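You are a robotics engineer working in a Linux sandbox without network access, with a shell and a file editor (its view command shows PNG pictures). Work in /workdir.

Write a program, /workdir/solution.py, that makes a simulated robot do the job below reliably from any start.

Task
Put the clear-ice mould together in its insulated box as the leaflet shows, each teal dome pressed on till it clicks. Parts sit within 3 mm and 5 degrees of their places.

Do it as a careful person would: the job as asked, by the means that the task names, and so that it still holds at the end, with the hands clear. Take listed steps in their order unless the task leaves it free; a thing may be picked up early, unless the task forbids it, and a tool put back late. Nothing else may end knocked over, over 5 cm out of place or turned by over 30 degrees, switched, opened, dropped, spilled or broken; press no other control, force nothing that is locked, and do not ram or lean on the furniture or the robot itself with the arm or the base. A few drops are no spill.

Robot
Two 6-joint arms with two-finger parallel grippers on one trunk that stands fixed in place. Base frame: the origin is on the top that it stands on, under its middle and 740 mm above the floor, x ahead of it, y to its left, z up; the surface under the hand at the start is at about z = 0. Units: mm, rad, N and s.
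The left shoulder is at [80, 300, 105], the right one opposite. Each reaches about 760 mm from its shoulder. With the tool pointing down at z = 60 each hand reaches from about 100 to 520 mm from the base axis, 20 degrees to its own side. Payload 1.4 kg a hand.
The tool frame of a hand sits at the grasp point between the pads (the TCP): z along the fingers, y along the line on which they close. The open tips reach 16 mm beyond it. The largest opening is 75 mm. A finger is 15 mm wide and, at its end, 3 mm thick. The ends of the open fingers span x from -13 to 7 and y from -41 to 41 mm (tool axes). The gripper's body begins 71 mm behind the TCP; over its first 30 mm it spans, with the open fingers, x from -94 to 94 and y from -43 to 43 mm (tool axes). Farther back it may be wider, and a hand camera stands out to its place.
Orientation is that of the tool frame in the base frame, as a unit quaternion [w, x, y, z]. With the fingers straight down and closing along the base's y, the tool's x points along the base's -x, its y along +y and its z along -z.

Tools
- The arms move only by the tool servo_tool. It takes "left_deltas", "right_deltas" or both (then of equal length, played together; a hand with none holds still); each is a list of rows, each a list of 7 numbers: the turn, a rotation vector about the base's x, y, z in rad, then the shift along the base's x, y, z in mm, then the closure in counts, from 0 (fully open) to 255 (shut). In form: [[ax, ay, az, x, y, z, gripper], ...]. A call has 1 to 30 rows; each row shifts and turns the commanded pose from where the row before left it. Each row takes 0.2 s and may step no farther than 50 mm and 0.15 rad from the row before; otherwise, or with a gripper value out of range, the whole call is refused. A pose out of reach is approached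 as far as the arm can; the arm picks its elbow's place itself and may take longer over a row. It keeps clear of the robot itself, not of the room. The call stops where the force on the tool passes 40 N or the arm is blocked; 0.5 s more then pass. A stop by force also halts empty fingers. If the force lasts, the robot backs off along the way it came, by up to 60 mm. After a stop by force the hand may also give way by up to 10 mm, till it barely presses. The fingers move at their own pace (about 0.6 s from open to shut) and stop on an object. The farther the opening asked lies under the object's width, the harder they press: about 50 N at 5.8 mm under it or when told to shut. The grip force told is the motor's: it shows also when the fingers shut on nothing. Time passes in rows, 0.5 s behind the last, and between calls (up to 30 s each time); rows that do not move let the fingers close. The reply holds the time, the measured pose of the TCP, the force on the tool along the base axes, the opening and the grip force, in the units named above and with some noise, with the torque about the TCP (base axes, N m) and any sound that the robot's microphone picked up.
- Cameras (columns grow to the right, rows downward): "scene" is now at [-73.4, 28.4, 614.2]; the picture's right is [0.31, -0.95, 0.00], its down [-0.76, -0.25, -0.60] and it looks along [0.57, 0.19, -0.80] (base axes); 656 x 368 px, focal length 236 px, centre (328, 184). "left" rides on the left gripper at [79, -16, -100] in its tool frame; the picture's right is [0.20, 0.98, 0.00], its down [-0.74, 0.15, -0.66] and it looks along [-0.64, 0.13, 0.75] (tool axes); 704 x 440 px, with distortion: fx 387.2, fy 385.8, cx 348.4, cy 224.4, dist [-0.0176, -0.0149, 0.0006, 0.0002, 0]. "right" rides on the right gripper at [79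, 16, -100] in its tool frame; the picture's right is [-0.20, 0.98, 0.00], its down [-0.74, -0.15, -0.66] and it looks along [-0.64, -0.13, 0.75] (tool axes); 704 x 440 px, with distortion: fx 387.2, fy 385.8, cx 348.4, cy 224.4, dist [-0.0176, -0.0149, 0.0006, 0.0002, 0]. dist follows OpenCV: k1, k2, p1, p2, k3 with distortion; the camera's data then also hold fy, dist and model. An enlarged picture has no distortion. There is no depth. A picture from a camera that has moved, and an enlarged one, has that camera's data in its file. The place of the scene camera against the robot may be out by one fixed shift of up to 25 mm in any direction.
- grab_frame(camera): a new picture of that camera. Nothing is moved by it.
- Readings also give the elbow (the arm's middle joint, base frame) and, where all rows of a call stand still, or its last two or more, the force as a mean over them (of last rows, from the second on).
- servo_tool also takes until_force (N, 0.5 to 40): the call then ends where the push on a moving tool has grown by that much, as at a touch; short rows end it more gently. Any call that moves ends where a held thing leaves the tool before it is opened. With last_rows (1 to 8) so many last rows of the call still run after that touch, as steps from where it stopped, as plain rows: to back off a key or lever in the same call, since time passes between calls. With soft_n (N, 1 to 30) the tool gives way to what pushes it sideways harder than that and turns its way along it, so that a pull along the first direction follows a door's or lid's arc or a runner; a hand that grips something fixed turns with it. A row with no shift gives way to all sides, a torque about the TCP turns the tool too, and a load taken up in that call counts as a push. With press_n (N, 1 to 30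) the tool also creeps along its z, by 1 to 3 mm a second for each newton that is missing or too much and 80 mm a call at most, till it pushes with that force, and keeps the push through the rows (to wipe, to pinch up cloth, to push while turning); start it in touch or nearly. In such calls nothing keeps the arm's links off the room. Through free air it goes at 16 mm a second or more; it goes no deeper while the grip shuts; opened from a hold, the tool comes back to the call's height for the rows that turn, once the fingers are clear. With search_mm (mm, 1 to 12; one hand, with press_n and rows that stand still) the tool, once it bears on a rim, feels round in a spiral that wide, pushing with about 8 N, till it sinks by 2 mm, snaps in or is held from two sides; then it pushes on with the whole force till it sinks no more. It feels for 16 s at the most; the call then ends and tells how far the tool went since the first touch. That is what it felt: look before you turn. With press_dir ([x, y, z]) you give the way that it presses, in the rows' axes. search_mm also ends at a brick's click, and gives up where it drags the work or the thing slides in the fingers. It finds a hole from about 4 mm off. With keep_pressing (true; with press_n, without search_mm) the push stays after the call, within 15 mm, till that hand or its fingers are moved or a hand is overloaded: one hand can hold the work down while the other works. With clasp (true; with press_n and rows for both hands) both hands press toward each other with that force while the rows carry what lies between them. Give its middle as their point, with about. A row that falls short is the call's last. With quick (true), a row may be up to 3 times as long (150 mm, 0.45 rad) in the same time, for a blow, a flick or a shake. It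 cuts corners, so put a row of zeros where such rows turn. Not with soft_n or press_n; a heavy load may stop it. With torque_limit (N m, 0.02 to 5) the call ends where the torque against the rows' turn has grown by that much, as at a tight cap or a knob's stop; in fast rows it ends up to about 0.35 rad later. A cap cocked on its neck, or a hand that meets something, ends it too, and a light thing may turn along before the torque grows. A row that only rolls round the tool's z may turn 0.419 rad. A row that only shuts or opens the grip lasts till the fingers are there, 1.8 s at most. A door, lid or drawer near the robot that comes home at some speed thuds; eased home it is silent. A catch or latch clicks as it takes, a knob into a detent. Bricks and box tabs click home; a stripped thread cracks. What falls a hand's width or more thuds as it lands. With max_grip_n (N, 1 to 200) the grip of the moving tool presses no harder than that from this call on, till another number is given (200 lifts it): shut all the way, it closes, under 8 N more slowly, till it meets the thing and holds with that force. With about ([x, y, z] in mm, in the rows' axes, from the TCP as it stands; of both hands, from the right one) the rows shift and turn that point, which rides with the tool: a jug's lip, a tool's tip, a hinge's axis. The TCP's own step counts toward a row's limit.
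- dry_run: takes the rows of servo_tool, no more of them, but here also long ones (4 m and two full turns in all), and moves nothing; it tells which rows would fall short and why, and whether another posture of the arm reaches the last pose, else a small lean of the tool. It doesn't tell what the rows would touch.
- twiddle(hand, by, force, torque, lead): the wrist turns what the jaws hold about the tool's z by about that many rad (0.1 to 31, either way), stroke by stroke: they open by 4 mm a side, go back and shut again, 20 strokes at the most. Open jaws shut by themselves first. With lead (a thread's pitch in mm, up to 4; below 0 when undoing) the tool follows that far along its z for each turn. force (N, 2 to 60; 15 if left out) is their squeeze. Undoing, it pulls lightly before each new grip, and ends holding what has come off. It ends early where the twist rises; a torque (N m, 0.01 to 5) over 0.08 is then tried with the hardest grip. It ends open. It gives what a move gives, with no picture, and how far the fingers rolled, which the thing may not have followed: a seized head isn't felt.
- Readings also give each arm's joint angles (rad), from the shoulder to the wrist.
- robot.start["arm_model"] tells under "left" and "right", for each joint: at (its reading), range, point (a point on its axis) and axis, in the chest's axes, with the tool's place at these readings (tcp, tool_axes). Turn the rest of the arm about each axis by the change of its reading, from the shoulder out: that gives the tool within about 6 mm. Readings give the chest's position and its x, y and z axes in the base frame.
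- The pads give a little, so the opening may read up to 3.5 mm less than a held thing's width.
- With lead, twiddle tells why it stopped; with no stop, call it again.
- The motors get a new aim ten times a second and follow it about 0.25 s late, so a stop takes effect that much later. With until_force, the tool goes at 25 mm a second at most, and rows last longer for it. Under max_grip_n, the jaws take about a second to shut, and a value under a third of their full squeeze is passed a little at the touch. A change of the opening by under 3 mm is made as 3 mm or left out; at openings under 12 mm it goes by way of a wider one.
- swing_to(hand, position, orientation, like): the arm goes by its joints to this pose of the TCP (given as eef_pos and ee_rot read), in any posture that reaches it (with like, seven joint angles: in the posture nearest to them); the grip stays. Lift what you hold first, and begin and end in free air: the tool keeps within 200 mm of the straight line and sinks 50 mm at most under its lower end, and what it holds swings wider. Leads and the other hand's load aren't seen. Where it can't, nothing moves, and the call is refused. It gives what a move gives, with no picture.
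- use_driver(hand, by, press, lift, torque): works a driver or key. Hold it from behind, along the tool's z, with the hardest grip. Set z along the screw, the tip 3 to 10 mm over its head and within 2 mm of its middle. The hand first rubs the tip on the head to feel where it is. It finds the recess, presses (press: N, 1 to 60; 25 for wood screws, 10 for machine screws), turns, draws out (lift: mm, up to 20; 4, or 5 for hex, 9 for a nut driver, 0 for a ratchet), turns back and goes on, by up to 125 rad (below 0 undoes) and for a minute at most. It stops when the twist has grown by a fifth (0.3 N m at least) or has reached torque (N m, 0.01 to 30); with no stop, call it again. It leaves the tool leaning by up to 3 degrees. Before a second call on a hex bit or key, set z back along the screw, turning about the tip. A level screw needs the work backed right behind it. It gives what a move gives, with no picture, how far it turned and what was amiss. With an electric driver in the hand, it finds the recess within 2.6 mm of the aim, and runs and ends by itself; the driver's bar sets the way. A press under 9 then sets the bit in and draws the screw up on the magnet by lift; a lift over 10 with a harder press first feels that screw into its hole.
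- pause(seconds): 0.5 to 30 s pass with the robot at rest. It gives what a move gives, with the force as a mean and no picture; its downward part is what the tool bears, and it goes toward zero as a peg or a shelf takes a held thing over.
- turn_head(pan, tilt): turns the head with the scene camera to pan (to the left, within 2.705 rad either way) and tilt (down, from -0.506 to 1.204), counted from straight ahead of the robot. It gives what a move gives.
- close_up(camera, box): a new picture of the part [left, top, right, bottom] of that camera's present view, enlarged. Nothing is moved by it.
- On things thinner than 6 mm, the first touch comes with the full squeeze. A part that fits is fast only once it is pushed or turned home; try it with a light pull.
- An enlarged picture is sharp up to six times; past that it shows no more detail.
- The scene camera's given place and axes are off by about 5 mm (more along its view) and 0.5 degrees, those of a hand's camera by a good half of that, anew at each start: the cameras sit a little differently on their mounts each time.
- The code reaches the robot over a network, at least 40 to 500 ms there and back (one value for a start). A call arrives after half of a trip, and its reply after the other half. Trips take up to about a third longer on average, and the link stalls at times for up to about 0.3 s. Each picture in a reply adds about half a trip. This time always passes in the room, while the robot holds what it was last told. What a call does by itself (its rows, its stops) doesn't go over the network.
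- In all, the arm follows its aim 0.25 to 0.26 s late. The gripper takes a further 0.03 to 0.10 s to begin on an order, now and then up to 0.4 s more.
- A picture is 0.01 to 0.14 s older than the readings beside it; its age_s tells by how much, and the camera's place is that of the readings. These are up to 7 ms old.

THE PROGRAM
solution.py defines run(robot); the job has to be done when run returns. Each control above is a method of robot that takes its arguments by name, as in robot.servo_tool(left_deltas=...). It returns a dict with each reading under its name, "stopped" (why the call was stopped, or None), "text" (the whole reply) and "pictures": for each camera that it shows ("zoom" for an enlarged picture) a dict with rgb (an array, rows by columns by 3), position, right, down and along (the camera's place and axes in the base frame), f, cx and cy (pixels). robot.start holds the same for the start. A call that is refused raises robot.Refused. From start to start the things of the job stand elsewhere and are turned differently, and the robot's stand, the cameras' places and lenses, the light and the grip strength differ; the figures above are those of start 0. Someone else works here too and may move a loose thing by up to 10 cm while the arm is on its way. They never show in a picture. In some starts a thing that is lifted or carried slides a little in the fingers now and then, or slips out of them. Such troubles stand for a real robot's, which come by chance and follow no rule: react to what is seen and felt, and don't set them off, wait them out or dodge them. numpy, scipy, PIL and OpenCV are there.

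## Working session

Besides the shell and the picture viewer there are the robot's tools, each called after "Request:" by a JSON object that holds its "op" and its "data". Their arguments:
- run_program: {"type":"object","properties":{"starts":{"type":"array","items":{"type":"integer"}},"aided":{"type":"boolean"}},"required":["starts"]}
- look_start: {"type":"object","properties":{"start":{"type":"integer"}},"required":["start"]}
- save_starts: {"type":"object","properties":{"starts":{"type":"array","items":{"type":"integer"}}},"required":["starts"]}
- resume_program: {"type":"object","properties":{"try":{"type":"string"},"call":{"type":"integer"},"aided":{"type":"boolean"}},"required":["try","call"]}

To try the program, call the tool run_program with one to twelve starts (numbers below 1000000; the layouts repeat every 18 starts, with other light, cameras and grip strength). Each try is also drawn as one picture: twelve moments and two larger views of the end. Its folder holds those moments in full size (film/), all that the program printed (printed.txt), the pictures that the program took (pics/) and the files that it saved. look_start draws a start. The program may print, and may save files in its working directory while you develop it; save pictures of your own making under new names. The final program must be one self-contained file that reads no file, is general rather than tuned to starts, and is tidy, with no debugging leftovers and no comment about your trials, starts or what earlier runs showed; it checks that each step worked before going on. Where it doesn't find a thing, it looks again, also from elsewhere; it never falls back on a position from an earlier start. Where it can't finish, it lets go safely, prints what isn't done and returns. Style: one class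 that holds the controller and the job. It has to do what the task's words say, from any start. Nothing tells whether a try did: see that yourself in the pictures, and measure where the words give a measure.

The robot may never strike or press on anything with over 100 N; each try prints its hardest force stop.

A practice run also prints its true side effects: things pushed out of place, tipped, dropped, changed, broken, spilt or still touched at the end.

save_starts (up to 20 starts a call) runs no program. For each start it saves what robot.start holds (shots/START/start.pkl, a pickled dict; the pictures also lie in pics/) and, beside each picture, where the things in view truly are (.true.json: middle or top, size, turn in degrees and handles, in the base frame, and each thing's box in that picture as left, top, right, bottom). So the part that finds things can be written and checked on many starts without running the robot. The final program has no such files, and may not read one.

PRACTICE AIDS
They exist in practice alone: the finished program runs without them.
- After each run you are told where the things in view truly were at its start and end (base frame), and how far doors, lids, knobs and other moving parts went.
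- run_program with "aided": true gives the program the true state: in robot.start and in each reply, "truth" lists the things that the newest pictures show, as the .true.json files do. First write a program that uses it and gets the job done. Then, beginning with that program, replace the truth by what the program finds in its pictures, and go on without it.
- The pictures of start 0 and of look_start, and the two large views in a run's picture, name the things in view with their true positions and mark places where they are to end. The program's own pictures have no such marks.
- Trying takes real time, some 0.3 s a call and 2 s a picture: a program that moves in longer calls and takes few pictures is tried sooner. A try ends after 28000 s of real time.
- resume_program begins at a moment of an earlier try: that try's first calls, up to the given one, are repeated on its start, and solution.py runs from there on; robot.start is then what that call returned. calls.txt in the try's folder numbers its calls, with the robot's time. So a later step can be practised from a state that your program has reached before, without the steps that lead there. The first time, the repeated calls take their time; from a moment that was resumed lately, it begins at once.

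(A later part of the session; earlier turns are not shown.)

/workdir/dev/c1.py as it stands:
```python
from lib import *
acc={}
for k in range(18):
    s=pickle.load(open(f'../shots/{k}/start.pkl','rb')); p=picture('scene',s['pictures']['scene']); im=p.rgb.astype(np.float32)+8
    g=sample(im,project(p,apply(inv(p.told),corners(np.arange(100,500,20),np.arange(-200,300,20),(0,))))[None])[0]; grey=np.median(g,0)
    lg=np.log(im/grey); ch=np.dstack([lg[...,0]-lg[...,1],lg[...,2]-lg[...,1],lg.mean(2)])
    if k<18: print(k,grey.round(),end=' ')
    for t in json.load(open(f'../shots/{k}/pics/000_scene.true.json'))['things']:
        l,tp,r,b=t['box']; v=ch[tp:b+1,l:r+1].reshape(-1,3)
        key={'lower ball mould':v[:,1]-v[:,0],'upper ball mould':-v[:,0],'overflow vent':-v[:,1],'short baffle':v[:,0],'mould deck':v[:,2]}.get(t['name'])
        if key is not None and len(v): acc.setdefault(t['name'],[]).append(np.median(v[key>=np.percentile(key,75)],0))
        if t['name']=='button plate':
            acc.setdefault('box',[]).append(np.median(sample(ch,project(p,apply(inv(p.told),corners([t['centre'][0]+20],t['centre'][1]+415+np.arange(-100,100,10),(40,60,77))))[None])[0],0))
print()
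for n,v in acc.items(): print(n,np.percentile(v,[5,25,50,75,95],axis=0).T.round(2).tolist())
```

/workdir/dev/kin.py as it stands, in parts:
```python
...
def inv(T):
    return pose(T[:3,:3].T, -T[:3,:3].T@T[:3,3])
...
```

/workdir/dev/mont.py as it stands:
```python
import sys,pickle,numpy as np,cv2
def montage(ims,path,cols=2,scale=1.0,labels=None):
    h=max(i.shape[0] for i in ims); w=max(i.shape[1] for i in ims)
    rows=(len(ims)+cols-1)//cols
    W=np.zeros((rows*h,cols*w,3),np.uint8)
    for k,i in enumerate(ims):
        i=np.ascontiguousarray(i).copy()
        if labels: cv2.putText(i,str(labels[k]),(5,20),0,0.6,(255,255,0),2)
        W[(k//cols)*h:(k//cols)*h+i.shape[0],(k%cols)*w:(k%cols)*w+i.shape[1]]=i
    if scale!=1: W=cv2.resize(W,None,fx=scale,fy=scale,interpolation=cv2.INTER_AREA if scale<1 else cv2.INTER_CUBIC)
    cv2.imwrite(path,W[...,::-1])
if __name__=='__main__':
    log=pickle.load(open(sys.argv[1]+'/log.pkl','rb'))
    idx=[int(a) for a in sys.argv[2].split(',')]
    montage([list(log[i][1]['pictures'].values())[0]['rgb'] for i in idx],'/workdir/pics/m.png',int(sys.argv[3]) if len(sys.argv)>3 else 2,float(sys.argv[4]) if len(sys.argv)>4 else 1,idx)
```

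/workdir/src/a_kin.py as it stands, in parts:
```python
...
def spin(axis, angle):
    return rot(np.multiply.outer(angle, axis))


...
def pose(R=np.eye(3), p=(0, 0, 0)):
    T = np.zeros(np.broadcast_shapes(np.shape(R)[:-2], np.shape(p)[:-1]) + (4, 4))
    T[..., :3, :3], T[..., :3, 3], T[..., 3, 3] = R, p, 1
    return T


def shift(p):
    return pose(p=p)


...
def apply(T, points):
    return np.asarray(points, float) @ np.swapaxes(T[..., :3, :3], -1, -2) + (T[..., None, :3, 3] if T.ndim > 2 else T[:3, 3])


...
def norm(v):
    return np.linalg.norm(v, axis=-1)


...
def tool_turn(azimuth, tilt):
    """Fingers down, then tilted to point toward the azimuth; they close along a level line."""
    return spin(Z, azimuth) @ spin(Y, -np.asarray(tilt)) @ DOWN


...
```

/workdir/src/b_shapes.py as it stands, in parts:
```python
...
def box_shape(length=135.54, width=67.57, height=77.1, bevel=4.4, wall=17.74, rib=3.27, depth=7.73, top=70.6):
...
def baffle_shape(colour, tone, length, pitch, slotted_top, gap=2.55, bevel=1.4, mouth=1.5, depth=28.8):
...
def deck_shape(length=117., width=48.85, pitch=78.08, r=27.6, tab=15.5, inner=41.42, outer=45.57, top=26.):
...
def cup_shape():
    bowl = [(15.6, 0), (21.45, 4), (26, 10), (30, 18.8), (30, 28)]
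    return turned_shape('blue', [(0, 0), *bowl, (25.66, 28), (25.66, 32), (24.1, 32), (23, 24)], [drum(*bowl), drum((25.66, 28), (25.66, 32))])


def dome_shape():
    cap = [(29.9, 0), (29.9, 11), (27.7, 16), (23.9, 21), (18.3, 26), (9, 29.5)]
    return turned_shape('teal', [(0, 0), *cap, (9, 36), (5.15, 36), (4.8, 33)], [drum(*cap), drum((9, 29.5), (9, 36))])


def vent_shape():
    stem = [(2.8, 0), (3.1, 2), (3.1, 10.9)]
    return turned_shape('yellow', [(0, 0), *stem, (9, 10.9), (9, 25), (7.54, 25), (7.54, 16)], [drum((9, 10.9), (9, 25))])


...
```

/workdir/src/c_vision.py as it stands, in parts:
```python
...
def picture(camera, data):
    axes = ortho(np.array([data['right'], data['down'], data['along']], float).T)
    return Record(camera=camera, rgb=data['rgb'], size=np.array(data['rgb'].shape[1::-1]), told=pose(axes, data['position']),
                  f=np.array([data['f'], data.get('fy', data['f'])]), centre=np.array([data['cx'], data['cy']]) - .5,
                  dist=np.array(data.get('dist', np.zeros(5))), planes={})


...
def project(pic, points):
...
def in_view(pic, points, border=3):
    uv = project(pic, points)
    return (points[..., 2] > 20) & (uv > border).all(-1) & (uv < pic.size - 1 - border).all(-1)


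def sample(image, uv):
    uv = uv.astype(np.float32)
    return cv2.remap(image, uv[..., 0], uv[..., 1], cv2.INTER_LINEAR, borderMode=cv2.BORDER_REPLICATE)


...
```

```bash
cd /workdir/dev; sed -i "s/l,tp,r,b=t\['box'\]/l,tp,r,b=t.get('box',(0,0,-1,-1))/" c1.py; python3 c1.py
```

```text
0 [121. 120. 125.] 1 [123. 122. 129.] 2 [120. 124. 134.] 3 [144. 148. 154.] 4 [125. 122. 124.] 5 [113. 109. 113.] 6 [126. 124. 127.] 7 [103. 106. 116.] 8 [122. 121. 124.] 9 [112. 110. 114.] 10 [133. 136. 142.] 11 [124. 115. 115.] 12 [107. 113. 119.] 13 [115. 116. 121.] 14 [122. 120. 122.] 15 [113. 113. 119.] 16 [115. 115. 116.] 17 [120. 123. 125.] 
short baffle [[0.55, 0.59, 0.61, 0.63, 0.64], [-0.91, -0.8, -0.74, -0.69, -0.64], [-1.33, -1.11, -0.98, -0.89, -0.81]]
mould deck [[-0.01, -0.0, 0.01, 0.01, 0.02], [-0.05, -0.04, -0.04, -0.03, -0.03], [0.47, 0.53, 0.56, 0.58, 0.62]]
lower ball mould [[-0.89, -0.84, -0.81, -0.76, -0.71], [0.48, 0.5, 0.5, 0.52, 0.53], [-1.01, -0.92, -0.86, -0.79, -0.73]]
overflow vent [[0.19, 0.2, 0.22, 0.24, 0.27], [-1.76, -1.42, -1.12, -0.98, -0.81], [-1.07, -0.8, -0.64, -0.52, -0.25]]
upper ball mould [[-0.8, -0.8, -0.79, -0.78, -0.76], [-0.09, -0.08, -0.07, -0.07, -0.07], [-0.38, -0.28, -0.2, -0.11, -0.01]]
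box [[-0.23, -0.2, -0.15, -0.14, -0.13], [0.14, 0.14, 0.15, 0.18, 0.2], [-1.17, -1.02, -0.85, -0.78, -0.71]]
```

```bash
cd /workdir/src; cat >> c_vision.py <<'E'


def likeness(pic, tint):
    """How much each pixel has of a tint, log(red / green) + i log(blue / green). The tint 0 is white."""
    logs = np.log(pic.rgb.astype(np.float32) + 8)
    chroma = logs[..., 0] - logs[..., 1] + 1j * (logs[..., 2] - logs[..., 1])
    grey = (np.abs(chroma) < .15) & (pic.rgb[..., 1] > 70)
    grey.flat[0] = True
    chroma -= chroma[grey].mean()
    if tint == 0:
        return np.clip((logs[..., 1] - np.median(logs[..., 1][grey]) - .15) / .25, 0, 1) * np.exp(-(np.abs(chroma) / .2) ** 2)
    ratio = chroma / tint
    return np.clip(np.minimum(ratio.real / .3 - 1, 5.5 - ratio.real / .4), 0, 1) * np.exp(-(ratio.imag * abs(tint) / .13) ** 2)


def outside(xy, a, b, r):
    """The distance from a rectangle with the half sizes a and b, grown by r."""
    dx, dy = np.abs(xy[..., 0]) - a, np.abs(xy[..., 1]) - b
    return np.hypot(np.maximum(dx, 0), np.maximum(dy, 0)) + np.minimum(np.maximum(dx, dy), 0) - r


def blobs(pic, camera, kind, count):
    """The likeliest poses of things of a kind, from their colour and size in a plan view of the table."""
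    cell = 3.
    grid = np.stack(np.meshgrid(np.arange(-60, 780, cell), np.arange(-640, 840, cell), [kind.foot + kind.middle]), -1)[:, :, 0]
    points = apply(inv(camera), grid)
    plan = sample(likeness(pic, kind.tint).astype(np.float32), project(pic, points)) * in_view(pic, points)
    a, b, r = kind.footprint
    n = int((np.hypot(a, b) + r + kind.blur + 12) / cell)
    patch = np.stack(np.meshgrid(*[np.arange(-n, n + 1) * cell] * 2), -1)
    yaws = np.arange(0, np.pi, np.pi / 30) if a else [0.]
    scores = []
    for yaw in yaws:
        local = patch @ spin(Z, yaw)[:2, :2]
        d = outside(local, a, b, r)
        hole = np.any([norm(local - (x, 0)) < 25 for x in kind.holes] + [np.zeros(d.shape, bool)], 0)
        inner, outer = (d < 1.5) & ~hole, (d > kind.blur) & (d < kind.blur + 12) | hole
        scores.append(cv2.filter2D(plan, -1, np.float32(inner / inner.sum() - outer / outer.sum()), borderType=cv2.BORDER_CONSTANT))
    score, turn = np.max(scores, 0), np.argmax(scores, 0)
    found = []
    while len(found) < count and score.max() > .15:
        i = np.unravel_index(score.argmax(), score.shape)
        found.append(pose(spin(Z, yaws[turn[i]]), (*grid[i][:2], kind.foot)))
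        score[norm(grid - grid[i]) < .8 * a + 1.5 * r + 10] = 0
    return found
E
cat > d_parts.py <<'E'


# ---------------------------------------------------------------- the parts

PAD = np.array([0, 0, 11.])                 # where the pads take hold, in the tool's frame
TILTS = np.radians(np.arange(-30, 50, 4))
HOLE_PITCH = 78.08


def grips(*points, turns=(0,)):
    """The tool's poses in a part's frame for a hold at these points."""
    return np.concatenate([pose(tool_turn(turn, TILTS), p) @ shift(-PAD) for p in points for turn in turns])


def kind(name, form, footprint, height, bulk=None, **more):
    """The footprint is (half length, half width, radius); the bulk is a list of (x, y, *footprint, top)."""
    rounded = footprint[0] == 0
    turns = pose(spin(Z, np.arange(0, 2 * np.pi, np.pi / (15 if rounded else 1))))
    plain = dict(foot=0, middle=height / 2, blur=8, holes=(), squeeze=200, slack=.7)
    return Record(name=name, form=form, footprint=footprint, height=height, round=rounded, turns=turns,
                  bulk=np.array(bulk or [(0, 0, *footprint, height)], float), **{**plain, **more})


# foot: its height as it is stored; width: between the pads; opening, release: of the fingers to take it and to let go;
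# mouth: the height over its seat from which on it can touch; slack: how well it has to be lined up there.
BOX = kind('box', box_shape(), (135.5, 67.6, 0), 77.1, tint=-.17 + .16j, blur=30,
           bulk=[(0, k * 58.7, 135.5, 8.9, 0, 77.1) for k in (-1, 1)] + [(k * 126.6, 0, 8.9, 67.6, 0, 77.1) for k in (-1, 1)])
LONG = kind('long baffle', baffle_shape('light', 0, 117, 39.1, True), (117, 2, 0), 56, foot=6,
            grips=grips((0, 0, 44), (-16, 0, 44)), width=4, opening=26, release=14, mouth=62)
SHORT = kind('short baffle', baffle_shape('orange', 1, 49, 31, False), (49, 2, 0), 56, foot=6, middle=38, tint=.6 - .75j, blur=30,
             grips=grips((0, 0, 44)), width=4, opening=26, release=16, mouth=62)
DECK = kind('deck', deck_shape(), (117, 48.9, 0), 26, middle=6, tint=0, blur=3, holes=HOLE_PITCH * np.arange(-1, 2),
            bulk=[(0, 0, 117, 48.9, 0, 6)] + [(0, k * 43.5, 15.5, 2.1, 0, 26) for k in (-1, 1)],
            grips=grips((0, 43.5, 17), turns=(0, np.pi)), width=4.1, opening=26, release=16, mouth=7, slack=1.2)
CUP = kind('cup', cup_shape(), (0, 0, 30), 32, middle=24, tint=-.8 + .5j,
           grips=grips((0, 0, 24)), width=60, opening=75, release=67, mouth=9, slack=1.2, squeeze=25)
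DOME = kind('dome', dome_shape(), (0, 0, 30), 36, middle=13, tint=-.79 - .07j,
            bulk=[(0, 0, 0, 0, 30, 18), (0, 0, 0, 0, 22, 28), (0, 0, 0, 0, 9, 36)],
            grips=grips((0, 0, 10)), width=60, opening=75, release=67, mouth=5, slack=.6)
VENT = kind('vent', vent_shape(), (0, 0, 9), 25, middle=19, tint=.22 - 1.2j,
            grips=grips((0, 0, 19.5)), width=18, opening=40, release=32, mouth=11, slack=.5, squeeze=20)

# The leaflet's steps: what goes in, what carries it, and its seats on each of those.
STEPS = [(LONG, BOX, [shift((0, k * 31, 15)) for k in (-1, 1)]),
         (SHORT, BOX, [pose(spin(Z, np.pi / 2), (k * 39.1, 0, 15)) for k in (-1, 1)]),
         (DECK, BOX, [shift((0, 0, 71))]),
         (CUP, DECK, [shift((x, 0, -7.3)) for x in DECK.holes]),
         (DOME, CUP, [shift((0, 0, 28))]),
         (VENT, DOME, [shift((0, 0, 25.1))])]
E
cd ../dev; cat > c2.py <<'E'
from lib import *
N={'short baffle':SHORT,'mould deck':DECK,'lower ball mould':CUP,'upper ball mould':DOME,'overflow vent':VENT,'button plate':BOX}
for k in range(18):
    s=pickle.load(open(f'../shots/{k}/start.pkl','rb')); p=picture('scene',s['pictures']['scene'])
    th=json.load(open(f'../shots/{k}/pics/000_scene.true.json'))['things']; t0=time.time(); out=[]
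    for n,kd in N.items():
        B=blobs(p,p.told,kd,10); r=[]
        for t in th:
            if t['name']==n:
                c=np.array(t['centre'][:2])+((-5,415) if kd is BOX else 0); d=[norm(T[:2,3]-c) for T in B]
                r.append('%d:%d'%(np.argmin(d),min(d)) if d and min(d)<50 else '-')
        out.append('%s/%d '%(kd.name[:2],len(B))+','.join(r))
    print(k,' | '.join(out),round(time.time()-t0,1))
E
python3 c2.py
```

```text
0 sh/10 0:4,1:21 | de/10 0:5 | cu/3 1:7,2:8,0:7 | do/6 1:8,0:8,2:9 | ve/7 2:7,1:10,0:7 | bo/3 0:33 1.0
1 sh/10 2:24,7:15 | de/10 0:20 | cu/3 2:20,1:20,0:17 | do/6 0:19,2:21,1:23 | ve/5 2:20,1:17,0:21 | bo/4 0:24 0.9
2 sh/10 0:16,4:10 | de/10 0:16 | cu/3 2:21,1:20,0:19 | do/6 0:19,1:18,2:20 | ve/8 1:14,0:20,2:25 | bo/5 0:34 0.9
3 sh/10 0:25,7:6 | de/10 0:12 | cu/3 0:15,1:14,2:15 | do/6 2:12,0:14,1:14 | ve/8 2:15,1:12,0:16 | bo/5 0:41 0.9
4 sh/10 0:31,1:28 | de/10 0:17 | cu/4 0:18,2:20,1:20 | do/5 2:15,1:24,0:18 | ve/10 3:15,2:13,0:16 | bo/3 0:13 0.9
5 sh/10 2:25,4:9 | de/10 0:13 | cu/3 2:14,1:21,0:21 | do/6 1:19,0:21,2:29 | ve/4 0:16,2:18,1:16 | bo/3 0:9 0.9
6 sh/10 1:5,2:14 | de/10 0:11 | cu/3 2:14,0:10,1:14 | do/6 2:9,1:9,0:10 | ve/5 0:13,2:12,1:11 | bo/5 0:39 0.9
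7 sh/10 3:25,0:3 | de/9 0:13 | cu/3 2:14,1:16,0:16 | do/6 2:11,1:14,0:15 | ve/9 0:10,1:15,2:12 | bo/3 0:49 0.9
8 sh/10 0:34,3:18 | de/10 0:17 | cu/3 2:14,1:18,0:19 | do/4 1:14,0:16,2:22 | ve/7 1:10,2:21,0:10 | bo/3 0:22 0.9
9 sh/10 4:22,9:34 | de/9 0:16 | cu/3 2:15,1:15,0:16 | do/6 2:19,0:19,1:18 | ve/10 3:20,1:16,0:16 | bo/4 0:24 0.9
10 sh/10 2:29,9:20 | de/8 0:18 | cu/3 1:15,0:15,2:14 | do/6 0:12,1:15,2:12 | ve/8 0:17,1:17,2:14 | bo/5 0:41 0.9
11 sh/10 0:15,1:23 | de/9 0:6 | cu/3 2:4,1:3,0:1 | do/7 1:6,0:2,2:3 | ve/7 2:7,1:7,0:6 | bo/5 0:34 0.9
12 sh/10 0:27,2:29 | de/9 0:13 | cu/4 1:12,2:16,0:14 | do/5 1:10,2:12,0:13 | ve/6 1:12,2:13,0:10 | bo/5  0.9
13 sh/10 0:17,3:15 | de/8 0:14 | cu/3 2:14,1:19,0:22 | do/6 0:18,2:17,1:22 | ve/8 1:12,2:15,0:19 | bo/5 0:36 0.9
14 sh/10 2:15,- | de/10 0:17 | cu/3 1:18,0:20,2:18 | do/7 1:20,0:20,2:20 | ve/6 1:19,2:19,0:18 | bo/4 0:24 1.1
15 sh/10 0:12,7:27 | de/9 0:9 | cu/3 2:10,0:10,1:10 | do/6 0:5,2:7,1:8 | ve/8 1:9,0:10,2:8 | bo/5 0:33 1.0
16 sh/10 1:17,0:15 | de/9 0:16 | cu/3 2:14,0:14,1:16 | do/6 2:13,0:11,1:13 | ve/8 2:13,1:17,0:12 | bo/5 0:49 0.9
17 sh/10 0:13,5:35 | de/10 0:8 | cu/3 2:9,1:10,0:10 | do/5 2:8,0:11,1:12 | ve/8 0:7,1:7,2:7 | bo/5 0:31 0.9
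```

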